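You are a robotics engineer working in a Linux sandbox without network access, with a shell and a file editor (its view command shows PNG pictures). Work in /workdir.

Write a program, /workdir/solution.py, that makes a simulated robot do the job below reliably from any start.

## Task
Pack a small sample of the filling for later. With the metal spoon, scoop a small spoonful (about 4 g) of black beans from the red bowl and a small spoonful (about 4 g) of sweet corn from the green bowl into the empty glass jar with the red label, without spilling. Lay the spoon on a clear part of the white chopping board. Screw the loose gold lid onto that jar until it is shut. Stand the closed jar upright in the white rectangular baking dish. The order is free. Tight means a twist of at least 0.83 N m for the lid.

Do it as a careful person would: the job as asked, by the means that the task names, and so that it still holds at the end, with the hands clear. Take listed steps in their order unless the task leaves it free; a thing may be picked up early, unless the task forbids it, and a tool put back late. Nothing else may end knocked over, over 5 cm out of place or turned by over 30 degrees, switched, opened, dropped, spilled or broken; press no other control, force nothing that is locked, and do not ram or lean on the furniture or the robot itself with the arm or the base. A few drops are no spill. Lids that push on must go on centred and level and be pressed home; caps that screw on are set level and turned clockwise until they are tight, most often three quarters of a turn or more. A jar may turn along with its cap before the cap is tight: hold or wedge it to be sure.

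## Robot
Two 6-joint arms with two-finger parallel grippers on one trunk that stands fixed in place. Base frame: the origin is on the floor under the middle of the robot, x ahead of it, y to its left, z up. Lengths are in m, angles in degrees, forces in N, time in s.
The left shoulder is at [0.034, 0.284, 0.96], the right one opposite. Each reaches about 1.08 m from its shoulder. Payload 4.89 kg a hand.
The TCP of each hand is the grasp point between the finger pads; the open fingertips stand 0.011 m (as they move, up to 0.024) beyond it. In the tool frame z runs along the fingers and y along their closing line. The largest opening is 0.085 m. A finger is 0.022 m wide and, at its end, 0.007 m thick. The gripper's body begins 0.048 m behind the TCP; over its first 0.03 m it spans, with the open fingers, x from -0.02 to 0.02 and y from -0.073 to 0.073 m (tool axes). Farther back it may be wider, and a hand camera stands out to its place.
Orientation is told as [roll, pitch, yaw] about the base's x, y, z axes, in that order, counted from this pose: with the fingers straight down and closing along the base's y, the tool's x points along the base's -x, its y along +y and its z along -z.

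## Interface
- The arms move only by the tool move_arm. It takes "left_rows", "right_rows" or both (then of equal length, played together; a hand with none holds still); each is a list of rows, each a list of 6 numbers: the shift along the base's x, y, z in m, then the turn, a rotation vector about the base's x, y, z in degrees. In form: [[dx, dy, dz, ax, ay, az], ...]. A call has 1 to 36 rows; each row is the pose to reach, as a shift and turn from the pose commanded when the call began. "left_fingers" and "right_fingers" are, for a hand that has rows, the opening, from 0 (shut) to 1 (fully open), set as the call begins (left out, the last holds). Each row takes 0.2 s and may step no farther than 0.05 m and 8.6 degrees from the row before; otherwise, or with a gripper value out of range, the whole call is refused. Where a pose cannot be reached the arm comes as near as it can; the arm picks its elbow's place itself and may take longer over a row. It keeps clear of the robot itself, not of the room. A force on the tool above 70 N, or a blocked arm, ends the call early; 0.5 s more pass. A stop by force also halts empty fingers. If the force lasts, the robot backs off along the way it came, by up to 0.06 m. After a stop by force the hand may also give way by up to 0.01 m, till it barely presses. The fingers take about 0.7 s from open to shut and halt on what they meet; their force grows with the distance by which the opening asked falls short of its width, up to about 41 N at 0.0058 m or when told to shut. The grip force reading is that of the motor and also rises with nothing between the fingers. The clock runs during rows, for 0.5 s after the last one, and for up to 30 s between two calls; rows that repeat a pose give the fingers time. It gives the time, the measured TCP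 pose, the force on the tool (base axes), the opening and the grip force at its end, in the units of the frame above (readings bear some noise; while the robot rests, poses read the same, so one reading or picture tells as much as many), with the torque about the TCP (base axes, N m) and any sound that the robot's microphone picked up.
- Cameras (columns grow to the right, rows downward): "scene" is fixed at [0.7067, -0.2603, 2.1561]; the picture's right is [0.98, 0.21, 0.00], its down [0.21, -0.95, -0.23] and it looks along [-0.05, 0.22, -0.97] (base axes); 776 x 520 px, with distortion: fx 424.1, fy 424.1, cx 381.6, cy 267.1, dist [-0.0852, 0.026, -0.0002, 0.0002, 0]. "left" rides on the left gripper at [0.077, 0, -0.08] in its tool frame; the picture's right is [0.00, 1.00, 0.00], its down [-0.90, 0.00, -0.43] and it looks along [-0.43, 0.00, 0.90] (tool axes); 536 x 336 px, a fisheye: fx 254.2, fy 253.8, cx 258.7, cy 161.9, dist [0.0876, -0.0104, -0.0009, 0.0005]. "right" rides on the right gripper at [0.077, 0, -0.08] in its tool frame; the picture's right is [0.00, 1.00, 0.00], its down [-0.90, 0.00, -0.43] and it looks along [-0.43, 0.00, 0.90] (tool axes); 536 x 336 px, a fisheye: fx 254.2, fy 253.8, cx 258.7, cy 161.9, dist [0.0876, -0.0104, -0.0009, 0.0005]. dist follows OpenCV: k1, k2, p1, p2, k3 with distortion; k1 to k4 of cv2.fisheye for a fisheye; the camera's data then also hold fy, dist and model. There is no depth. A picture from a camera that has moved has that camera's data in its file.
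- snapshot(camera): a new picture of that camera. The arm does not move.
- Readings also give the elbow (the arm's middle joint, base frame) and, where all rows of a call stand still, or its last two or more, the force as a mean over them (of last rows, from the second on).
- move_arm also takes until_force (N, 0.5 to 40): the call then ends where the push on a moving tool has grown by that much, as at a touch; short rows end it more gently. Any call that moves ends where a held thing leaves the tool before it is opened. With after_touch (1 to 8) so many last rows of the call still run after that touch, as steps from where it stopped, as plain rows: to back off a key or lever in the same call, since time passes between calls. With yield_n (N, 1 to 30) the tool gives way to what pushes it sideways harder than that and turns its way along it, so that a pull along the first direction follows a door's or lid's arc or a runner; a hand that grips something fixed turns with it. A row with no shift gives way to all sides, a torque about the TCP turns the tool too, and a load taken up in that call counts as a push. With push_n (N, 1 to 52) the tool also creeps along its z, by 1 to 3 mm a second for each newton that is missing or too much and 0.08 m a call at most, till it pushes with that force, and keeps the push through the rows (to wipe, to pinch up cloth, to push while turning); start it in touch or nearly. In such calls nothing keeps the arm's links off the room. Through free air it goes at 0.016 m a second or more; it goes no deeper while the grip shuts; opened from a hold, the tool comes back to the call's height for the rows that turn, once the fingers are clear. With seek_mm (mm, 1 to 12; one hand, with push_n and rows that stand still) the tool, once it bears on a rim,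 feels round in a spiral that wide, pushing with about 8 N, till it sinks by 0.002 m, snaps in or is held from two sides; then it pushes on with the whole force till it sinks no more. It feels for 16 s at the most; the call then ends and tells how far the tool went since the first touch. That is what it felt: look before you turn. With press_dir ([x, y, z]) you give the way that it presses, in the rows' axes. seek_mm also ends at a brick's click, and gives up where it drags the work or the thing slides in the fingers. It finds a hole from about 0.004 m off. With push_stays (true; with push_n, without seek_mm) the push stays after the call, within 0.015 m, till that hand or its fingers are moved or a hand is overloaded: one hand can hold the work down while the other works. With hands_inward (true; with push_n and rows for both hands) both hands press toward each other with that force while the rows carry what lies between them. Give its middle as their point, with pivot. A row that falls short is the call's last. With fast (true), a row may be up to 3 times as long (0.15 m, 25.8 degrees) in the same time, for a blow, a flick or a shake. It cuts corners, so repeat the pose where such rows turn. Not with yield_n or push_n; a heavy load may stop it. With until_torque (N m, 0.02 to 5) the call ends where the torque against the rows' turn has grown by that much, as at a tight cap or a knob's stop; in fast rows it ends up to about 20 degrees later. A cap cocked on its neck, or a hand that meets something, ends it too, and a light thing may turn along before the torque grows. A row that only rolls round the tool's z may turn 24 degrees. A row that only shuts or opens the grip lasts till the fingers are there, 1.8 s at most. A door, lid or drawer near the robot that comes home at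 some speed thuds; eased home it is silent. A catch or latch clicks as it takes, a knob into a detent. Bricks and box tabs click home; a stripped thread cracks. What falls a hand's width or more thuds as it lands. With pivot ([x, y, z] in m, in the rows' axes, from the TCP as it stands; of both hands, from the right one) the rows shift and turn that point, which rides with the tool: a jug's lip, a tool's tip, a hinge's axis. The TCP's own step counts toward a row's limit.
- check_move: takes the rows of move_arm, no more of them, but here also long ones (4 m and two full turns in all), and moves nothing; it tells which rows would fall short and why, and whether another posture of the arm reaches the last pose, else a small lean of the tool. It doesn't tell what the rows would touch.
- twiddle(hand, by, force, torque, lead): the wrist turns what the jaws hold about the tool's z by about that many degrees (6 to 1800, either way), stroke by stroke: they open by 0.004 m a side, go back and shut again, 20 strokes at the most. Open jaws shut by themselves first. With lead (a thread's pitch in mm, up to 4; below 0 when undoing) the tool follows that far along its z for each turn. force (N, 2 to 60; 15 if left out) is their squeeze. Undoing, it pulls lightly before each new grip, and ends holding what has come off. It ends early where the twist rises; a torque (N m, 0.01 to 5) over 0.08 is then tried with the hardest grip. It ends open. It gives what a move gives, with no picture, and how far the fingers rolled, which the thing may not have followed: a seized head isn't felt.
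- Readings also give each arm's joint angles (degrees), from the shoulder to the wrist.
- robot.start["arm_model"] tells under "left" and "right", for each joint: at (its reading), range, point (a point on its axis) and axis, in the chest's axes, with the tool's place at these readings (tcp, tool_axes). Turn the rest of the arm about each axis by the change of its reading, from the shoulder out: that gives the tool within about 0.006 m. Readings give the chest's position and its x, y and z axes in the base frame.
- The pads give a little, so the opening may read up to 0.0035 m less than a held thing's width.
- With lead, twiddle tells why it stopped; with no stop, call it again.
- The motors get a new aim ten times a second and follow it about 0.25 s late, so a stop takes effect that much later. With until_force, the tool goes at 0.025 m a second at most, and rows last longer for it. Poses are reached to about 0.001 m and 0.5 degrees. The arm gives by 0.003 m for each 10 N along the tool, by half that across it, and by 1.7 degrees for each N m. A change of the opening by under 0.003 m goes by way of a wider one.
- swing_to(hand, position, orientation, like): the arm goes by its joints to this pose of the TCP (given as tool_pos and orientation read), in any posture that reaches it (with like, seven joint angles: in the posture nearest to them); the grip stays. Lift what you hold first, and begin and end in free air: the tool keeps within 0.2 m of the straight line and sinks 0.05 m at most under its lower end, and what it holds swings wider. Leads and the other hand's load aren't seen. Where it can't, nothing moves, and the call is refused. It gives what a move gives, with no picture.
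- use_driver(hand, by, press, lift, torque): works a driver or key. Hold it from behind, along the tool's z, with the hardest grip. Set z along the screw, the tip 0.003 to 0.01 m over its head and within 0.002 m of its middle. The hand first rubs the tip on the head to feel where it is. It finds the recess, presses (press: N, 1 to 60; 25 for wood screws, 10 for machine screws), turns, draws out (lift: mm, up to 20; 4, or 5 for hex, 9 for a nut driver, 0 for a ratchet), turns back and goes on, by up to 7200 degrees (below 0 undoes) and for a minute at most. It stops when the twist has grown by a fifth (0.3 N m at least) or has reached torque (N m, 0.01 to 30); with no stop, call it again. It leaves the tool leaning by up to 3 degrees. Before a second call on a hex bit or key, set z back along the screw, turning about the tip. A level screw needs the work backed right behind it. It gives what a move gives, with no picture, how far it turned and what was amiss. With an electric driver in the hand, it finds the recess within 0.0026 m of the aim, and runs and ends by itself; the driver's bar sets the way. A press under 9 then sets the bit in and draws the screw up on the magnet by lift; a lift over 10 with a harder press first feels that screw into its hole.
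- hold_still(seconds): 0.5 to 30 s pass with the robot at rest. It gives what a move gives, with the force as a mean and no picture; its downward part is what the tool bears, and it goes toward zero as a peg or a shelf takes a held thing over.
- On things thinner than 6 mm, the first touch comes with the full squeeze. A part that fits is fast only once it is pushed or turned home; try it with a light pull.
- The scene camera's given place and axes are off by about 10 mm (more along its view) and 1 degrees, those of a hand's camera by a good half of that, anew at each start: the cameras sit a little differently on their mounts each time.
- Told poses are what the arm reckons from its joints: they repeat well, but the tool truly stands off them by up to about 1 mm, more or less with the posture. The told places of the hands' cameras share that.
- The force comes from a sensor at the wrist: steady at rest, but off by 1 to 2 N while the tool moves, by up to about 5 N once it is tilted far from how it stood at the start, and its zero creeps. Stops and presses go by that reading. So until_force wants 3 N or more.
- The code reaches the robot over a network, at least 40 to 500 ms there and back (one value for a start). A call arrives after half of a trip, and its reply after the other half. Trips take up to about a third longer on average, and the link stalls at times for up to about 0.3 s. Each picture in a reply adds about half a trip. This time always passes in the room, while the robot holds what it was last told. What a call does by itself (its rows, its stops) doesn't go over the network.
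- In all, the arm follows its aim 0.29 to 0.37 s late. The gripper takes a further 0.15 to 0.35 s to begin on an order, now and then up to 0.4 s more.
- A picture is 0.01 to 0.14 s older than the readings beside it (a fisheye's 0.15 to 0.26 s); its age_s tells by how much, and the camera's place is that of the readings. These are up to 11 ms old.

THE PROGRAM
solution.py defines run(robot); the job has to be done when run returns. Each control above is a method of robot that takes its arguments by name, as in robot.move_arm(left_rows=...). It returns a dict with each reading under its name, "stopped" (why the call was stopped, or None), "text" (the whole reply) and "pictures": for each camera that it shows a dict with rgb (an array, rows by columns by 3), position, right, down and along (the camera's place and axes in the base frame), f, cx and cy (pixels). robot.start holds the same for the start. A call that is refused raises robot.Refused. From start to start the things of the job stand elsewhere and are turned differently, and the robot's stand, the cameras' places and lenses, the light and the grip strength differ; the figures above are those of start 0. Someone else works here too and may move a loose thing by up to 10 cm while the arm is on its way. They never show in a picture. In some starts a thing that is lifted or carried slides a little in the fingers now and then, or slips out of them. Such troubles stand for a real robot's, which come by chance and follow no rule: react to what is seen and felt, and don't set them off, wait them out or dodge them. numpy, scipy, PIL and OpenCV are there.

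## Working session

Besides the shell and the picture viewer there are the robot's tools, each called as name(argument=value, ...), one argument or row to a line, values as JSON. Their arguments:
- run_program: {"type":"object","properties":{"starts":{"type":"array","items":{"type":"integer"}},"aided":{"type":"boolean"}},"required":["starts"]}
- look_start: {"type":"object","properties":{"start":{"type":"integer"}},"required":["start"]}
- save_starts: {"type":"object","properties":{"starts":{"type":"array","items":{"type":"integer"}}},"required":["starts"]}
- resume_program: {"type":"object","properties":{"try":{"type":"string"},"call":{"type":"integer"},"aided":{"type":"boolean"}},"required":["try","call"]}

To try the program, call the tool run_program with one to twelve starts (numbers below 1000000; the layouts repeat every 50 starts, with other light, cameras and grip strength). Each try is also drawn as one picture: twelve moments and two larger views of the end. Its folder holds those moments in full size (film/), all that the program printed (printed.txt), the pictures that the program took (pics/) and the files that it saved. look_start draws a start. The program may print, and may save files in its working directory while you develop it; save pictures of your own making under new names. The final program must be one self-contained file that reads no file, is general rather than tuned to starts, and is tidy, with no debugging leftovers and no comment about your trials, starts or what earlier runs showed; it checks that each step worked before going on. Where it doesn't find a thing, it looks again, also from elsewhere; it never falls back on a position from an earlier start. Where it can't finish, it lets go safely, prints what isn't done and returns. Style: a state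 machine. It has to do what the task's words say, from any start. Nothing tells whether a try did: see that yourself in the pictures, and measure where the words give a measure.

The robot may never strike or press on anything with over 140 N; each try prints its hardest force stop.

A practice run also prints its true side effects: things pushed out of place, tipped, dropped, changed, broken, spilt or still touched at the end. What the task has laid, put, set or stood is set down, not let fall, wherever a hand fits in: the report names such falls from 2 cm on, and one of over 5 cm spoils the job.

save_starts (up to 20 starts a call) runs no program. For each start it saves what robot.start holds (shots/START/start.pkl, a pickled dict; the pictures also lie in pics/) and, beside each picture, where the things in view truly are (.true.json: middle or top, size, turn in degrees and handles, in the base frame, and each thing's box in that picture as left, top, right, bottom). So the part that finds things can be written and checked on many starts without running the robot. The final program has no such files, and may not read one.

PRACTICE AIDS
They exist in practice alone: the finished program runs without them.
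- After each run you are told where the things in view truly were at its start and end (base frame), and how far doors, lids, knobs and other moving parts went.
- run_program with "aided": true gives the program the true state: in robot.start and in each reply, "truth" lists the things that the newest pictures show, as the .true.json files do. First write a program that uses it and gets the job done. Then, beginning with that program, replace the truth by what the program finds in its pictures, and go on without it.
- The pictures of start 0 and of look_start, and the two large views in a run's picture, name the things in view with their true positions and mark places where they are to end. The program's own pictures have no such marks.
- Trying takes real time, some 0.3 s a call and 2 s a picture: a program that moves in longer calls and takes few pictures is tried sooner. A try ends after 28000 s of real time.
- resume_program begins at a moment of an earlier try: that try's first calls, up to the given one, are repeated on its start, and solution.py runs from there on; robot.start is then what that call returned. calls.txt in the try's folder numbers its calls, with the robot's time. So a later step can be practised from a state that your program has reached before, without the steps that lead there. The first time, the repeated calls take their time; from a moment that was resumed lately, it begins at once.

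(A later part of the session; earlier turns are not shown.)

```bash
cd /workdir && cat dev/parts/27_find.py dev/parts/30_arm.py
```

```text
# ---------------------------------------------------------------- finding things

SHARP = 0.42            # pictures taken from farther away count for less


def likeness(thing, poses, views, signs=None):
    """For each pose, how well the views show the thing there: about 0 for not at all, 1 for plainly."""
    eyes = [(view.origin - spot(poses[0])) @ poses[0, :3, :3] for view in views]
    distances = np.linalg.norm(eyes, axis=1)
    sums, shares = 0.0, 0.0
    for view, eye, trust in zip(views, eyes, (min(distances.min(), SHARP) / distances) ** 2):
        shown = [*(thing.signs if signs is None else signs), *thing.flanks(eye)]
        values, seen = zip(*(evidence(view, poses, kind, where) for kind, where, _ in shown))
        sums, shares = sums + trust * np.array(values), shares + trust * np.array(seen)
    return np.array([weight for _, _, weight in shown]) @ (sums / np.maximum(shares, 0.6))


def evidence(view, poses, kind, where):
    """For each pose, how much of one sign the view shows, and how much of it is in sight."""
    if kind == "edge":
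        first, last = placed(poses, where[:, 0]), placed(poses, where[:, 1])
        step = view.pixels(last) - view.pixels(first)
        angle = 2 * np.arctan2(step[..., 1], step[..., 0])
        field, seen = view.sample((first + last) / 2, view.edges)
        values = field[..., 0] * np.cos(angle) + field[..., 1] * np.sin(angle)
    else:
        values, seen = view.sample(placed(poses, where), view.tints[kind])
    return (values * seen).mean(1), seen.mean(1)


def climb(score, pose, moves, rounds=4):
    """Step the pose by mixes of these moves (shift, then turn, in its own axes) while the score grows."""
    mixes = np.array(list(itertools.product((0, -1, 1), repeat=len(moves)))) @ np.array(moves, float)
    best = None
    for size in 0.5 ** np.arange(rounds):
        steps = np.tile(np.eye(4), (len(mixes), 1, 1))
        steps[:, :3, 3] = size * mixes[:, :3]
        steps[:, :3, :3] = Rotation.from_rotvec(size * mixes[:, 3:], degrees=True).as_matrix()
        for _ in range(6):
            scores = score(pose @ steps)
            pose, best = pose @ steps[scores.argmax()], scores.max()
            if scores.argmax() == 0:
                break
    return pose, float(best)


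def charted(views, chart, z, layer):
    """What the views show on a level, as a mean that favours the near ones; layer reads one view."""
    points = chart.points(z)
    total, weights = 0.0, 0.0
    for view in views:
        values, seen = layer(view, points)
        weight = (seen / np.linalg.norm(points - view.origin, axis=2) ** 2)[..., None]
        total, weights = total + np.atleast_3d(values) * weight, weights + weight
    return (total / (weights + 1.0)).astype(np.float32)


def edge_layer(view, points):
    """The edge field, with its angles counted from the base's x."""
    field, seen = view.sample(points, view.edges)
    along_x, along_y = np.gradient(view.pixels(points), axis=(0, 1))
    half = 0.5 * np.arctan2(field[..., 1], field[..., 0])
    x = np.cos(half) * along_y[..., 1] - np.sin(half) * along_y[..., 0]
    y = np.sin(half) * along_x[..., 0] - np.cos(half) * along_x[..., 1]
    angle = 2 * np.arctan2(y, x)
    return np.hypot(field[..., 0], field[..., 1])[..., None] * np.dstack([np.cos(angle), np.sin(angle)]), seen


def proposals(thing, views, chart, base):
    """Poses of a thing that stands at the height base within the chart, the likeliest first."""
    reach = int(max(np.abs(where[..., :2]).max() for _, where, _ in thing.signs) * 1.25 / chart.step) + 5
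    wide = Chart(chart.low - reach * chart.step, chart.high + reach * chart.step, chart.step)
    layers = []
    for kind, where, weight in thing.signs:
        level = base + where[..., 2].mean()
        if kind == "edge":
            field = smooth(charted(views, wide, level, edge_layer), 0.6)
            steps = where[:, 1] - where[:, 0]
            angles = 2 * np.arctan2(steps[:, 1], steps[:, 0])
            layers += [(field[..., axis], where.mean(1), weight, angles - axis * np.pi / 2) for axis in (0, 1)]
        else:
            image = charted(views, wide, level, lambda view, points: view.sample(points, view.tints[kind]))
            layers.append((image[..., 0], where, weight, None))
    rows, columns = chart.shape
    best, best_yaw = np.full(chart.shape, -9, np.float32), np.zeros(chart.shape)
    for yaw in thing.yaws:
        score = np.zeros(chart.shape, np.float32)
        for image, points, weight, angles in layers:
            cells = np.round((points @ attitude(yaw).T)[:, :2] / chart.step).astype(int) + reach
            factors = np.ones(len(points)) if angles is None else np.cos(angles + 2 * np.radians(yaw))
            for (i, j), factor in zip(cells, np.float32(weight * factors / len(points))):
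                score += factor * image[i:i + rows, j:j + columns]
        best_yaw[score > best], best = yaw, np.maximum(score, best)
    peaks = np.argwhere(best == ndimage.maximum_filter(best, 9))
    for peak in sorted(map(tuple, peaks), key=lambda peak: -best[peak]):
        yield frame(at_height(chart.place(peak), base), attitude(best_yaw[peak]))


def settled(thing, pose, views, signs=None, reach=0.0):
    """The pose of a standing thing near this one at which the views show it best, and its likeness."""
    def score(poses):
        return likeness(thing, poses, views, signs)

    guesses = pose @ shifts(reach, reach, 0.0)
    moves = [(0.002, 0, 0, 0, 0, 0), (0, 0.002, 0, 0, 0, 0)] + [(0, 0, 0, 0, 0, 1.5)] * (len(thing.yaws) > 1)
    return climb(score, guesses[score(guesses).argmax()], moves)


def find(thing, views, chart, base, allowed):
    """The allowed pose within the chart at which the views show the thing best, and its likeness."""
    poses = itertools.islice(filter(allowed, proposals(thing, views, chart, base)), 6)
    return max((settled(thing, pose, views) for pose in poses), key=lambda fit: fit[1], default=(None, 0.0))


def in_hand(thing, views):
    """The pose at which the views show a held thing best, and its likeness: it may have slid or turned."""
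    def score(poses):
        return likeness(thing, poses, views, thing.outline)

    pads = thing.carrier.pose @ frame(PAD_MIDDLE * UP)
    pitched = np.array([pads @ frame(axes=attitude(0, pitch)) @ np.linalg.inv(pads) for pitch in np.arange(-24, 24.1, 1.2)])
    pivot = frame(spot(pads), thing.pose[:3, :3])
    moves = np.diag([0.001, 0.0007, 0.001, 3.0, 0.7, 0.5])[[0, 1, 2, 3, 4, 5] if thing.rolls else [0, 1, 2, 4]]
    starts = []
    for roll in (0, *thing.rolls):
        rolled = pivot @ frame(axes=attitude(0, 0, roll)) @ np.linalg.inv(pivot) @ thing.pose
        guesses = (pitched[:, None] @ rolled @ thing.slides).reshape(-1, 4, 4)
        starts.append(guesses[score(guesses).argmax()])
    likeliest = np.argsort(-score(np.array(starts)))[:2]
    return max((climb(score, starts[k], moves, rounds=2) for k in likeliest), key=lambda fit: fit[1])
# ---------------------------------------------------------------- arms

UPPER_ARM, FOREARM, WRIST_OFFSET, WRIST_LINK, HAND_LENGTH = 0.425, 0.392, 0.134, 0.1, 0.2421
JOINT_RANGES = np.array([(-75, 165), (-48, 107), (17, 160), (-61, 268), (14, 143), (-173, 173)])
WIDEST_GAP = 0.085
CAMERA = np.array([0.077, 0.0, -0.08])
PAD_MIDDLE = 0.011

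# Paces: how far the tool may go and turn in one row.
BRISK, STEADY, SCOOPING, GENTLE, CREEP = (0.045, 8.0), (0.022, 7.0), (0.012, 5.0), (0.008, 4.0), (0.003, 2.0)


def fingertip(gap):
    """How far the fingertips stand beyond the TCP."""
    return float(np.interp(gap, [0.03, 0.05, 0.064, 0.075, WIDEST_GAP], [0.024, 0.022, 0.0195, 0.016, 0.011]))


def gripper_balls(gap):
    """Balls (x, y, z, radius in the tool's axes) that cover the gripper and its camera."""
    tip, side = fingertip(gap), gap / 2
    finger = [(0, side + 0.006, tip - 0.01, 0.011), (0, side + 0.007, tip - 0.028, 0.012),
              (0, 0.009 + 0.57 * gap, tip - 0.054, 0.019), (0, 0.043 + 0.15 * gap, -0.07, 0.021)]
    middle = [(0, 0, -0.076, 0.03), (0, 0, -0.112, 0.04), (0, 0, -0.15, 0.04), (0, 0, -0.195, 0.042),
              (0.082, 0, -0.098, 0.022), (0.055, 0, -0.115, 0.016), (-0.04, 0, -0.1, 0.028)]
    return np.array(finger + [(x, -y, z, radius) for x, y, z, radius in finger] + middle)


def balls_at(poses, balls):
    centres = placed(poses, balls[:, :3])
    return np.concatenate([centres, np.broadcast_to(balls[:, 3:], centres.shape[:-1] + (1,))], -1)


def gaps_between(balls, others):
    """For each set of balls, its least distance from the other balls."""
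    offsets = balls[..., :, None, :3] - others[:, :3]
    return (np.linalg.norm(offsets, axis=-1) - balls[..., :, None, 3] - others[:, 3]).min(axis=(-1, -2))


class Link:
    """The line to the robot: makes the calls and keeps the newest readings."""

    def __init__(self, robot):
        self.robot, self.readings, self.moved = robot, robot.start, False

    def call(self, control, **arguments):
        try:
            reply = getattr(self.robot, control)(**arguments)
        except self.robot.Refused as refusal:
            raise Trouble(f"{control} was refused: {refusal}") from refusal
        self.readings, self.moved = {**self.readings, **reply}, control != "snapshot"
        return reply

    def settle(self):
        """Pictures are older than the readings beside them: let the arm come to rest first."""
        if self.moved:
            time.sleep(0.6)


class Arm:
    """One arm: its readings, its kinematics and its moves."""

    def __init__(self, link, name, room):
        self.link, self.name, self.room = link, name, room
        self.side = 1 if name == "left" else -1
        start = link.robot.start
        self.base = np.array(start["chest position"]) + start["arm_model"][name]["point"][0]
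        self.partner = None
        self.mount_error = np.zeros(6)
        self.held, self.hold = None, None
        self.grounded = False           # what it holds stands firm and may be let go

    def reading(self, what):
        return np.array(self.link.readings[f"{self.name}_{what}"], float)

    @property
    def pose(self):
        turned = Rotation.from_euler("xyz", self.reading("orientation"), degrees=True)
        return frame(self.reading("tool_pos"), turned.as_matrix() @ FINGERS_DOWN)

    @property
    def gap(self):
        return float(self.reading("finger_gap"))

    def take(self, thing):
        """Note that the thing now rides in this hand."""
        pose = thing.pose
        if thing.carrier:
            thing.carrier.part_with_held()
        if len(thing.yaws) == 1:
            pose = frame(spot(pose), attitude(bearing(self.pose[:3, 1]) - 90))
        self.held, self.hold = thing, np.linalg.inv(self.pose) @ pose
        thing.carrier, thing.handled = self, True

    def part_with_held(self):
        thing = self.held
        thing.rest, thing.carrier = thing.pose, None
        self.held, self.hold, self.grounded = None, None, False

    def carrying(self, thing_poses):
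        """The tool's poses that bring the held thing to these."""
        return np.asarray(thing_poses) @ np.linalg.inv(self.hold)

    # -- planning

    def posture(self, poses):
        """Joint angles for these poses of the tool, and balls that cover the arm's links."""
        along, camera_side = poses[:, :3, 2], poses[:, :3, 0]
        wrist = spot(poses) - HAND_LENGTH * along
        offset = wrist - self.base
        span = np.maximum(np.hypot(offset[:, 0], offset[:, 1]), WRIST_OFFSET)
        pan = np.arctan2(offset[:, 1], offset[:, 0]) + self.side * np.arcsin(WRIST_OFFSET / span)
        ahead = np.column_stack([np.cos(pan), np.sin(pan), 0 * pan])
        inward = self.side * np.cross(ahead, UP)
        link = self.side * np.cross(inward, along)
        link /= np.linalg.norm(link, axis=1, keepdims=True) + 1e-9
        knuckle = wrist - WRIST_LINK * link
        forearm_end = knuckle - WRIST_OFFSET * inward
        out, high = ((forearm_end - self.base) * ahead).sum(1), forearm_end[:, 2] - self.base[2]
        bend = np.arccos(np.clip((out ** 2 + high ** 2 - UPPER_ARM ** 2 - FOREARM ** 2)
                                 / (2 * UPPER_ARM * FOREARM), -1, 1))
        lean = np.arctan2(out, high) - np.arctan2(FOREARM * np.sin(bend), UPPER_ARM + FOREARM * np.cos(bend))
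        nod = lean + bend + np.arctan2(link[:, 2], (link * ahead).sum(1))
        swivel = np.arccos(np.clip((along * inward).sum(1), -1, 1))
        roll = np.arctan2(self.side * (np.cross(link, camera_side) * along).sum(1), -(link * camera_side).sum(1))
        joints = np.degrees(np.column_stack([-self.side * pan, lean, bend, nod, swivel, roll]))
        joints[:, 3] = (joints[:, 3] + 76.5) % 360 - 76.5
        elbow = self.base + UPPER_ARM * (np.sin(lean)[:, None] * ahead + np.cos(lean)[:, None] * UP)
        tubes = [(wrist + 0.015 * link, knuckle - 0.015 * link, 4, 0.045),
                 (knuckle, forearm_end - 0.015 * inward, 4, 0.048), (forearm_end, elbow, 8, 0.05),
                 (elbow, elbow + 0.15 * inward, 3, 0.07),
                 (elbow + 0.138 * inward, (elbow + self.base) / 2 + 0.138 * inward, 4, 0.06)]
        balls = [np.column_stack([a + share * (b - a), np.full(len(a), radius)])
                 for a, b, count, radius in tubes for share in np.linspace(0, 1, count)]
        return joints, np.stack(balls, 1)

    def balls(self, poses=None, gap=None, laden=True):
        """Balls that cover the arm, the gripper and what it holds, at each of these poses."""
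        poses = self.pose[None] if poses is None else np.asarray(poses)
        parts = [self.posture(poses)[1], balls_at(poses, gripper_balls(self.gap if gap is None else gap))]
        if laden and self.held:
            parts.append(balls_at(poses @ self.hold, self.held.balls))
        return np.concatenate(parts, 1)

    def fixed_beside(self):
        """The other arm's balls, if it holds something and so does not make way."""
        return self.partner.balls()[0] if self.partner.held else None

    def leeway(self, poses, gap=None, laden=True, ignore=(), beside=None):
        """For each pose: the clearance from the room and from the balls beside it, if any.

        Near the end of a joint's range it shrinks, and beyond that it is negative.
        """
        poses = np.asarray(poses)
        balls = self.balls(poses, gap, laden)
        joints = self.posture(poses)[0]
        slack = np.minimum(joints - JOINT_RANGES[:, 0], JOINT_RANGES[:, 1] - joints).min(1)
        clearance = self.room.clearance(balls, ignore)
        if beside is not None:
            clearance = np.minimum(clearance, gaps_between(balls, beside) - 0.01)
        return np.minimum(clearance, 0.01 + np.minimum(0.002 * slack, 0.015 * slack))

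    def continuous(self, poses):
        return np.abs(np.diff(self.posture(np.asarray(poses))[0], axis=0)).max(initial=0) < 90

    def winding(self, pose):
        """To which side the wrist is rolled; it cannot change sides with the camera on top."""
        return np.sign(self.posture(pose[None])[0][0, 5])

    def effort(self, pose):
        """The farthest that a joint has to turn on the way to this pose."""
        return float(np.ptp(self.posture(np.array([self.pose, pose]))[0], axis=0).max())

    def ranked(self, ways, penalties=None, need=0.004, **checks):
        """Indices of the usable ways (lists of poses), those with most leeway for least effort first."""
        scores = {}
        for k, way in enumerate(ways):
            room = self.leeway(way, **checks).min()
            if room >= need and self.continuous(way):
                scores[k] = min(room, 0.03) - 3e-5 * self.effort(way[0]) - (penalties[k] if penalties else 0.0)
        return sorted(scores, key=scores.get, reverse=True)

    def best(self, ways, penalties=None, **checks):
        for k in self.ranked(ways, penalties, **checks):
            return ways[k]
        raise OutOfReach(f"the {self.name} hand finds no pose with room enough")

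    def route(self, goal, beside=None):
        """The shortest roomy way to the goal, over or round what stands between."""
        start = self.pose
        turn = goal[:3, :3] @ start[:3, :3].T
        twist = np.degrees(np.arctan2(turn[1, 0] - turn[0, 1], turn[0, 0] + turn[1, 1]))
        shares = np.linspace(0, 1, 25)
        arch = np.minimum(1, 4 * np.minimum(shares, 1 - shares))[:, None]
        bulges = [(0, 0, 0), (-0.12, 0, 0), (-0.06, 0.2 * self.side, 0), (0.1, 0, 0.05)]
        levels = [min(start[2, 3], goal[2, 3]) + lift for lift in (0.0, 0.03, 0.06, 0.1, 0.15, 0.22)]

        def climbed(pose, level, slant):
            return shifted(pose, max(0.0, level - pose[2, 3]) * (UP + slant * heading(bearing(self.base - spot(pose)))))

        windings = [(twist, 0), (twist - np.copysign(360, twist), 0)]
        if not (self.held and self.held.level_only):
            windings += [(twist, 360), (twist, -360)]
        ways = []
        for (yaw, roll), level, slant, bulge in itertools.product(windings, levels, (0.0, 0.7), bulges):
            first, last = climbed(start, level, slant), climbed(goal, level, slant)
            last[:3, :3] = attitude(-yaw) @ last[:3, :3]
            middle = between([first, last], [0, 1], shares)
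            yawed, rolled = (Rotation.from_rotvec(np.outer(shares, UP * angle), True).as_matrix() for angle in (yaw, roll))
            middle[:, :3, :3] = yawed @ middle[:, :3, :3] @ rolled
            middle[:, :3, 3] += arch * bulge
            ways.append(np.concatenate([[start], middle, [goal]]))
        at_ends = max(self.leeway([start, goal], beside=beside).min() - 0.003, -0.02)
        best_way, best_room = None, min(0.004, at_ends)
        for way in sorted(ways, key=lambda way: paced(way, 0.03, 8.0)[-1]):
            fine = subdivided(way)
            room = self.leeway(fine, beside=beside).min() if self.continuous(fine) else -1.0
            if room >= min(0.015, at_ends):
                return way
            if room > best_room:
                best_way, best_room = way, room
        if best_way is None:
            raise OutOfReach(f"the {self.name} hand finds no clear route")
        return best_way

    # -- moving

    def send(self, poses, gap=None, **options):
        """One call through these poses; tells why it was stopped, if it was."""
        start = self.pose
        turns = Rotation.from_matrix(poses[:, :3, :3] @ start[:3, :3].T).as_rotvec(degrees=True)
        options[f"{self.name}_rows"] = np.hstack([spot(poses) - spot(start), turns]).tolist()
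        if gap is not None:
            options[f"{self.name}_fingers"] = float(gap / WIDEST_GAP)
        stopped = self.link.call("move_arm", **options)["stopped"]
        if self.held and self.gap < self.held.thinnest:
            thing = self.held
            self.part_with_held()
            raise Lost(thing, f"has left the {self.name} hand")
        return stopped

    def follow(self, way, pace=BRISK, **options):
        """Go through the poses, easing in and out; tells whether a touch or a twist ended the move."""
        way = np.concatenate([[self.pose], way])
        marks = paced(way, *pace)
        legs = np.linspace(0, marks[-1], int(np.ceil(marks[-1] / 31)) + 1)
        for begin, end in zip(legs, legs[1:]):
            rows = np.arange(int(np.ceil(end - begin)) + 2)
            speeds = np.minimum(1, np.minimum(rows + 1, len(rows) - rows) / 3)
            speeds = speeds if speeds.sum() >= end - begin else np.ones(len(rows))
            poses = between(way, marks, begin + (end - begin) * np.cumsum(speeds) / speeds.sum())
            stopped = self.send(poses, **options)
            if stopped and "asked" in stopped:
                return True
            if stopped:
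                raise Trouble(f"the {self.name} arm was stopped: {stopped}")
        return False

    def go(self, goal, pace=BRISK, **options):
        """Travel to the goal by a clear route; the other arm makes way if it has to."""
        try:
            way = self.route(goal, self.partner.balls()[0])
            if self.leeway([goal], beside=self.partner.balls()[0])[0] < min(0.01, self.leeway([goal])[0]):
                raise OutOfReach("the other arm is in the way")
        except OutOfReach:
            if self.partner.held:
                raise
            self.route(goal)
            self.partner.rest()
            way = self.route(goal, self.partner.balls()[0])
        self.follow(way, pace, **options)
        if np.linalg.norm(spot(self.pose) - spot(goal)) > 0.008:
            raise Trouble(f"the {self.name} arm fell short of its goal")

    def rest(self):
        """Withdraw to the arm's own side, keeping what it holds level."""
        place = at_height(self.base + (0.33, 0.06 * self.side, 0.0), self.room.counter + 0.33)
        ways = [[frame(place, attitude(yaw) @ self.pose[:3, :3])] for yaw in range(-180, 180, 15)]
        self.follow(self.route(self.best(ways)[0], self.partner.balls()[0]), STEADY if self.held else BRISK)

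    def grip(self, gap):
        """Set the fingers and wait for them."""
        self.send(self.pose[None], gap)

    def let_go(self, gap, distance):
        """Open the fingers and draw the hand back that far."""
        if self.held:
            self.part_with_held()
        self.grip(min(gap, WIDEST_GAP))
        self.follow([drawn_back(self.pose, distance)], STEADY)

    def look(self):
        self.link.settle()
        picture = self.link.call("snapshot", camera=self.name)["pictures"][self.name]
        return self.view_of(picture)

    def view_of(self, picture):
        robot_balls = np.concatenate([arm.balls(laden=False)[0] for arm in (self, self.partner)])
        return View(picture, self.name, self.mount_error, robot_balls)

    def viewpoints(self, target, distance, elevation, offside=18.0, yaws=range(0, 360, 15)):
        """Tool poses whose camera sees the target from that far and high, offside of the fingers."""
        poses = []
        for yaw in yaws:
            axes = aim(yaw, elevation - offside)
            poses.append(frame(target - distance * attitude(yaw, elevation)[:, 0] - axes @ CAMERA, axes))
        return poses
```

```bash
cd /workdir && cat dev/parts/35_ways.py; sed -n 1,290p dev/parts/40_job.py
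```

```text
# ---------------------------------------------------------------- ways of the spoon

SPOONFUL = 4.0
SPOON_GRIP = frame((-0.078, 0.0, 0.003), aim(0, 18)) @ frame((0.0, 0.0, -PAD_MIDDLE))


def spoon_at(tip, yaw, pitch, roll=0.0):
    return frame(tip, attitude(yaw, pitch, roll)) @ frame(-Spoon.tip)


def least_pitch(behind, above):
    """The flattest pitch at which the spoon clears a rim that far behind and above its tip."""
    for pitch in np.arange(0.0, 89.0, 0.5):
        along, _, up = attitude(0, pitch) @ np.insert(Spoon.underside, 1, 0, axis=1)[::-1].T
        if np.interp(-behind, along, up) >= above + 0.003 / np.cos(np.radians(pitch)):
            return pitch
    return 89.0


def course(vessel, keys):
    """Fill in a course of the tip (rows: ahead of the axis, height, pitch, roll) so that it clears the rim."""
    keys = np.array([(*key, 0.0)[:4] for key in keys])
    marks = np.r_[0, np.cumsum(np.ceil(np.abs(np.diff(keys, axis=0) / (0.005, 0.005, 5, 10)).max(1)))]
    rows = np.column_stack([np.interp(np.arange(marks[-1] + 1), marks, values) for values in keys.T])
    rows[:, 2] = [max(pitch, least_pitch(ahead + vessel.mouth, vessel.height - z)) for ahead, z, pitch, _ in rows]
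    return rows


def spoon_way(vessel, yaw, rows):
    return np.array([spoon_at(vessel.place + ahead * heading(yaw) + z * UP, yaw, pitch, roll)
                     for ahead, z, pitch, roll in rows])


def showing(bowl):
    """Where the spoon is held up to the cameras."""
    return 0.0, bowl.height + 0.06, 10


def scooping(bowl):
    """Dip the tip into the filling, push it to the far wall and lift it along the wall."""
    level, wall, bottom = bowl.level, bowl.mouth - 0.0085, bowl.level - bowl.depth
    return course(bowl, [showing(bowl), (-0.01, level + 0.03, 45), (-0.016, level + 0.012, 52), (-0.003, bottom, 52),
                         (0.012, bottom, 38), (wall - 0.02, bottom, 25), (wall - 0.005, bottom + 0.003, 20),
                         (wall - 0.002, level + 0.004, 15), (wall, level + 0.014, 10), (wall, bowl.height + 0.002, 5),
                         (wall - 0.01, bowl.height + 0.025, 5), showing(bowl)])


def emptying(bowl, winding):
    """Roll the spoon over, low in the bowl, so that its load falls back."""
    low = (0.02, bowl.level + 0.024, 35)
    return course(bowl, [showing(bowl), low, (*low, -80 * winding), (0.01, bowl.height + 0.02, 25, -30 * winding),
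                         showing(bowl)])


def pouring(jar):
    """From just short of the jar, put the tip into its mouth and tip the spoon."""
    keys = [(-0.025, 0.04, 10), (0.012, 0.027, 15), (0.012, 0.006, 25), (0.012, -0.005, 38), (0.008, -0.013, 50),
            (0.008, -0.018, 62), (0.008, -0.018, 68)]
    return course(jar, [(ahead, jar.height + z, pitch) for ahead, z, pitch in keys])


def clear_places(board, view):
    """Poses in which the spoon lies on bare board, each with its distance from all else."""
    chart = Chart((-0.16, -0.136), (0.16, 0.136), 0.002)
    rgb, seen = view.sample(placed(board.pose, chart.points(board.height)))
    bare = seen & (rgb[..., 2] > 0.6 * np.median(rgb[seen][:, 2]))
    free = chart.step * ndimage.distance_transform_edt(np.pad(bare, 1))[1:-1, 1:-1]
    outline = np.concatenate(mirrored(Spoon.edge, (1, -1, 1)))
    for x, y, yaw in itertools.product(np.arange(-0.12, 0.121, 0.015), np.arange(-0.1, 0.101, 0.0125), range(0, 360, 15)):
        pose = frame((x, y, board.height), attitude(yaw))
        margin = ndimage.map_coordinates(free, chart.cell(placed(pose, outline)).T, order=0).min()
        if margin > 0.008:
            yield board.pose @ pose, margin


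def laying(hold, rest, pitch):
    """The tool's way to lay the spoon: its bowl is set down first, then the handle turns down between the pads."""
    rocked = [rest @ frame(Spoon.hub, attitude(0, angle)) @ frame(-Spoon.hub) @ np.linalg.inv(hold) @ frame(PAD_MIDDLE * UP)
              for angle in np.linspace(pitch, 7, 4)]
    way = [drawn_back(frame(spot(pads), rocked[0][:3, :3]), PAD_MIDDLE) for pads in rocked]
    return [raised(way[0], 0.05), *way]


def over_jar(place, yaw, height):
    """The tool's pose that holds the lid's lower edge that high over the rim of a jar at this place."""
    return frame(place + (Jar.height + LID_PICK + height) * UP, aim(yaw, 90))


def load_on(spoon_pose, view, filling):
    """The area of the spoon's bowl that the filling covers, in square mm."""
    chart = Chart((0.03, -0.026), (0.102, 0.026), 0.0005)
    points = chart.points(0.013)
    inside = np.zeros(chart.shape, np.uint8)
    rim = np.concatenate([Spoon.edge[10:], (Spoon.edge[10:] * (1, -1, 1))[::-1]])
    cv2.fillPoly(inside, [np.round(chart.cell(rim)[:, ::-1]).astype(np.int32)], 1)
    tint, _ = view.sample(placed(spoon_pose, points), view.tints[filling])
    return float((tint * inside).sum() * 0.25)


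# ---------------------------------------------------------------- the job

USUAL_COUNTER = 0.9
# Where the left hand looks at the counter from: x, y, height, yaw, dip.  The right hand mirrors it.
TOUR = [(0.58, 0.42, 0.33, 180, 90), (0.62, 0.36, 0.27, 270, 60), (0.78, 0.32, 0.31, 290, 55),
        (0.62, 0.24, 0.27, 80, 72)]
HOVER = 0.07                            # height of the last look before a grasp from above
SPOON_PICK, LID_PICK = 0.026, 0.0225    # the TCP's height over the thing's foot in these grasps
SEATED, CLOSED = 0.005, 0.009           # how far the lid is over the rim once it sits on the neck, and when shut
TIGHT = 1.05                            # N m: the twist to which the lid is turned
STEPS = ("beans in the jar", "corn in the jar", "spoon on the board", "lid tight", "jar in the dish")


class Job:
    """The state machine.  Each state is a method that does and checks one step and returns the next state."""

    def __init__(self, robot):
        self.link, self.room = Link(robot), Room(USUAL_COUNTER)
        self.left, self.right = self.arms = [Arm(self.link, name, self.room) for name in ("left", "right")]
        self.left.partner, self.right.partner = self.right, self.left
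        self.bare = None                # places at which the counter was seen to be bare
        self.to_scoop = [self.room.beans, self.room.corn]
        self.spoonful = False           # the spoon holds what the jar lacks
        self.lid_turn = None            # how far the lid has been turned since it was set on the neck
        self.done = set()
        self.trouble = None

    def run(self, state):
        setbacks = collections.Counter()
        while state:
            try:
                state = state()
            except Trouble as trouble:
                print(f"{state.__name__}: {trouble}")
                self.trouble = trouble
                setbacks[state.__name__] += 1
                state = self.recover if max(setbacks.values()) <= 4 else self.give_up

    def next_step(self):
        """The state that goes on from how things stand."""
        spoon = self.room.spoon
        if self.bare is None:
            return self.survey
        if "spoon on the board" not in self.done:
            if spoon.carrier is not self.right:
                return self.pass_spoon if spoon.carrier else self.pick_spoon
            return self.lay_spoon if not self.to_scoop else self.pour if self.spoonful else self.scoop
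        if "lid tight" not in self.done:
            if not self.left.grounded:
                return self.hold_jar
            return self.tighten if self.lid_turn is not None else self.set_lid if self.right.held else self.pick_lid
        return self.carry_jar if self.room.jar.carrier else self.grip_jar

    # -- looking

    def tour(self, shift=(0.0, 0.0, 0.0), turn=0.0):
        """Pictures of the whole counter, from the hands that are free."""
        views = []
        for (x, y, height, yaw, dip), arm in itertools.product(TOUR, self.arms):
            place = np.array([x, arm.side * y, self.room.counter + height]) + shift
            with contextlib.suppress(OutOfReach):
                if not arm.held:
                    arm.go(frame(place, aim(arm.side * (yaw + turn), dip)))
                    views.append(arm.look())
        return views

    def view_from(self, arm, target, distance, elevation, offside=15.0):
        """A picture of the target from about that far and high."""
        for stretch, tilt in ((1.0, 0), (1.0, 12), (1.0, -12), (1.3, 0), (1.3, 12), (1.3, -15), (1.6, -20)):
            poses = arm.viewpoints(target, stretch * distance, min(elevation + tilt, 90), offside)
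            for k in arm.ranked([[pose] for pose in poses], need=0.012, beside=arm.fixed_beside())[:3]:
                with contextlib.suppress(OutOfReach):
                    arm.go(poses[k])
                    return arm.look()
        raise OutOfReach(f"the {arm.name} hand finds no place to look from")

    def locate(self, thing, views, chart, ruled_out=()):
        """Find the thing in the views; tells whether it was seen."""
        room = self.room
        may_touch = (thing, room.board, room.dish) if thing.handled else (thing,)

        def allowed(pose):
            return room.footroom(spot(pose), may_touch) > 0 and all(apart(spot(pose), place) > 0.03 for place in ruled_out)

        def standing(pose, reach):
            foot = frame(at_height(spot(pose), room.ground(thing, spot(pose))), attitude(bearing(pose[:3, 0])))
            return settled(thing, foot, views, reach=reach)

        pose, score = find(thing, views, chart, room.counter, allowed)
        fits = [standing(pose, 0.009 * thing.handled)] if score else []
        fits += [standing(thing.rest, 0.0)] if thing.rest is not None and not ruled_out else []
        pose, score = max(fits, key=lambda fit: fit[1], default=(None, 0.0))
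        if score >= thing.plain:
            thing.rest = pose
        return score >= thing.plain

    def sight(self, thing, views):
        """Find the thing again near its last place; tells how far it has moved."""
        before = thing.place
        if not self.locate(thing, views, Chart.around(before, 0.13, 0.0025)):
            raise Lost(thing, "is not to be seen at its place")
        return apart(before, thing.place)

    def search(self, thing):
        """Look for a thing round its last place, and then all over the counter, from ever other sides."""
        if thing.rest is not None:
            thing.rest = frame(at_height(thing.place, self.room.ground(thing, thing.place)), attitude(thing.yaw))
            views = []
            for arm, elevation in itertools.product(self.arms, (70, 50)):
                with contextlib.suppress(OutOfReach):
                    if not arm.held:
                        views.append(self.view_from(arm, thing.place + thing.height / 2 * UP, 0.34, elevation))
                        if self.locate(thing, views, Chart.around(thing.place, 0.2, 0.0025)):
                            return
            if views:
                thing.ruled_out.append(thing.place)
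        for shift, turn in (((0.0, 0.0, 0.0), 0), ((0.05, 0.08, -0.02), 25), ((-0.03, -0.08, 0.0), -25)):
            views = self.tour(shift, turn)
            if views and self.locate(thing, views, WORK_AREA, thing.ruled_out):
                return
        raise Trouble(f"the {thing.name} is nowhere to be seen")

    def refit(self, thing, views):
        """Find how a thing sits in the hand."""
        pose, score = in_hand(thing, views)
        if score < 0.5:
            raise Trouble(f"the {thing.name} is not to be seen in the hand")
        thing.carrier.hold = np.linalg.inv(thing.carrier.pose) @ pose

    def survey(self):
        """Look the counter over, calibrate the cameras on it and find the things."""
        room = self.room
        views = [arm.look() for arm in self.arms] + self.tour()
        errors, room.counter, bare = calibrate(views, room.counter)
        for arm in self.arms:
            arm.mount_error = errors[arm.name]
        for thing in [thing for thing in room.things if not self.locate(thing, views, WORK_AREA)]:
            self.search(thing)
        self.bare = bare
        return self.pick_spoon

    # -- taking and setting down

    def pick_way(self, arm, thing, height, yaws, gap):
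        """Where the hand hovers over a flat thing and where it grasps it; the first yaws are the better."""
        grasps = [frame(thing.place + height * UP, aim(yaw, 90)) for yaw in yaws]
        above, _ = arm.best([[raised(grasp, HOVER), raised(grasp, 0.006)] for grasp in grasps],
                            [0.008 * k for k in range(len(grasps))], need=0.003, gap=gap, ignore=(thing,),
                            beside=arm.fixed_beside())
        return above, raised(above, -HOVER)

    def pick(self, arm, thing, way, gap, widths):
        """Take a flat thing from above, after a last look from just over it."""
        for _ in range(4):
            arm.go(way()[0], gap=gap)
            self.sight(thing, [arm.look()])
            above, grasp = way()
            lengths, turns = strides([arm.pose, above])
            if lengths[0] < 0.008 and turns[0] < 12:
                break
        else:
            raise Trouble(f"the {thing.name} does not stay in place")
        arm.follow([raised(grasp, 0.03)], STEADY)
        if arm.follow([grasp], GENTLE, until_force=7) and arm.pose[2, 3] > grasp[2, 3] + 0.003:
            raise Lost(thing, "or something else is under a finger")
        arm.grip(0.0)
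        if not widths[0] < arm.gap < widths[1]:
            raise Lost(thing, "is not squarely between the fingers")
        arm.take(thing)
        arm.follow([raised(grasp, 0.03)], GENTLE)

    def set_down(self, arm, pose):
        """Lower what the hand holds until it stands, near this pose of the tool."""
        arm.go(raised(pose, 0.02), STEADY)
        if not arm.follow([raised(pose, -0.008)], CREEP, until_force=4):
            raise Trouble(f"the {arm.held.name} meets no ground")

    def free_places(self, thing, near, room_needed):
        """Places of bare counter with that much room round them, the nearest first."""
        places = np.unique(np.round(self.bare[:, :2] / 0.02), axis=0) * 0.02
        places = [at_height(place, self.room.counter) for place in sorted(places, key=lambda place: apart(place, near))]
        return (place for place in places if place[0] > self.bare[:, 0].min() + room_needed / 2
                and self.room.footroom(place, (thing,)) > room_needed)

    # -- the spoon

    def spoon_pick_way(self, arm):
        spoon = self.room.spoon
        return self.pick_way(arm, spoon, SPOON_PICK, [spoon.yaw + turn for turn in (0, -6, 6, -12, 12)], 0.036)

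    def take_spoon(self, arm):
        self.pick(arm, self.room.spoon, lambda: self.spoon_pick_way(arm), 0.036, (0.004, 0.013))
        arm.hold = np.linalg.inv(frame(SPOON_PICK * UP, aim(0, 90)))
        self.room.spoon.level_only = self.spoonful = False

    def pick_spoon(self):
        try:
            self.spoon_pick_way(self.left)
        except OutOfReach:
            return self.fetch_spoon
        self.take_spoon(self.left)
        return self.pass_spoon

    def fetch_spoon(self):
        """The right hand brings a spoon that lies out of the left hand's reach nearer to it."""
        arm = self.right
        places = itertools.islice(self.free_places(self.room.spoon, (0.6, 0.2), 0.11), 40)
        ways = [[frame(place + (SPOON_PICK + 0.02) * UP, aim(180, 90))] for place in places]
        goal = raised(arm.best(ways, [0.0001 * k for k in range(len(ways))], gap=0.036)[0], -0.02)
        self.take_spoon(arm)
        arm.go(raised(goal, 0.02), STEADY)
        arm.follow([goal], GENTLE, until_force=5)
        arm.let_go(0.036, HOVER)
        return self.pick_spoon

    def pass_spoon(self):
        """The left hand offers the handle, low over free counter, and the right hand takes it by its end."""
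        room, giver, taker = self.room, self.left, self.right
        offers = [frame((x, y, room.counter + height), attitude(yaw, 15)) for height in (0.1, 0.16, 0.22)
                  for x in (0.55, 0.62, 0.69) for y in (0.0, 0.1, 0.2, 0.3, 0.4, 0.5) for yaw in (70, 95)]
        offers = [offers[k] for k in giver.ranked([[giver.carrying(offer)] for offer in offers], need=0.02)]
        risks = [0.1 * offer[2, 3] + 0.01 * apart(spot(offer), room.spoon.place)
                 - 0.3 * min(room.footroom(placed(offer, Spoon.edge)), 0.05) for offer in offers]
        _, grip = taker.best([[drawn_back(offer @ SPOON_GRIP, 0.05), offer @ SPOON_GRIP] for offer in offers], risks,
                             need=0.015, gap=0.04)
        giver.go(giver.carrying(grip @ np.linalg.inv(SPOON_GRIP)))
        taker.go(drawn_back(room.spoon.pose @ SPOON_GRIP, 0.05), gap=0.04)
        self.refit(room.spoon, [giver.look(), taker.look()])
        grip = room.spoon.pose @ SPOON_GRIP
        taker.follow([drawn_back(grip, 0.04), grip], (0.012, 4.0))
        taker.grip(0.0)
        if not 0.007 < taker.gap < 0.016:
            raise Trouble("the right hand has missed the spoon's handle")
        taker.take(room.spoon)
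        giver.let_go(WIDEST_GAP, HOVER)
        return self.next_step()

    def approaches(self, vessel, rows, winding):
        """The yaws, each with the tool's way, at which the spoon can run a course; the best first."""
        arm, yaws = self.right, range(-90, 181, 10)
        ways = [arm.carrying(spoon_way(vessel, yaw, rows[::2])) for yaw in yaws]
        return [(yaws[k], ways[k]) for k in arm.ranked(ways, ignore=(vessel,), need=0.008)
                if arm.winding(ways[k][0]) == winding]

    def take_stations(self, approaches, target, distance):
        """Bring the spoon to the start of a course, and the left camera to where it watches; gives the yaw."""
        for offsets in ((0, -20, 20, -40, 40), (-60, 60, -80, 80, -100, 100)):
            for yaw, way in approaches:
                posts = self.left.viewpoints(placed(way[0] @ self.right.hold, [target])[0], distance, 56, 18,
                                             [yaw + 180 + offset for offset in offsets])
                swept = self.right.balls(way[::2]).reshape(-1, 4)
                order = self.left.ranked([[post] for post in posts], [0.0004 * abs(offset) for offset in offsets],
                                         need=0.002, beside=swept)
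                with contextlib.suppress(OutOfReach):
                    if order:
                        self.right.go(way[0], STEADY if self.room.spoon.level_only else BRISK)
                        self.left.go(posts[order[0]])
                        return yaw
        raise OutOfReach("the spoon finds no way in")

    def inspect(self, vessel):
        """Look at the spoon and at the vessel below it; gives the load and how far the vessel has moved."""
        views = [self.left.look(), self.right.look()]
        self.refit(self.room.spoon, views)
        return self.to_scoop[0].weigh(self.room.spoon.pose, views[0]), self.sight(vessel, views)

    def scoop(self):
        """Scoop until the spoon holds what the jar lacks; a load that is too large goes back."""
        bowl, jar, spoon, arm = self.to_scoop[0], self.room.jar, self.room.spoon, self.right
        approaches = []
        for winding in arm.winding(arm.pose) * np.array([1] if spoon.level_only else [1, -1]):
            if self.approaches(jar, pouring(jar), winding):
                approaches += self.approaches(bowl, np.concatenate([scooping(bowl), emptying(bowl, winding)]), winding)
        yaw = self.take_stations(approaches, (0.07, 0.0, 0.012), 0.14)
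        _, moved = self.inspect(bowl)
        for attempt in range(10):
            if moved > 0.015:
                return self.scoop
            spoon.level_only = True
            arm.follow(arm.carrying(spoon_way(bowl, yaw, scooping(bowl))), SCOOPING)
            load, moved = self.inspect(bowl)
            excess = bowl.given + load - SPOONFUL
            if abs(excess) < 0.8 + 0.1 * attempt:
                self.spoonful = True
                return self.pour
            bowl.depth = float(np.clip(bowl.depth - 0.0007 * np.clip(excess, -4, 4), -0.004, 0.016))
            if excess > 0 and moved < 0.015:
                arm.follow(arm.carrying(spoon_way(bowl, yaw, emptying(bowl, arm.winding(arm.pose)))), STEADY)
        raise Trouble(f"no spoonful of the right size comes out of the {bowl.name}")
```

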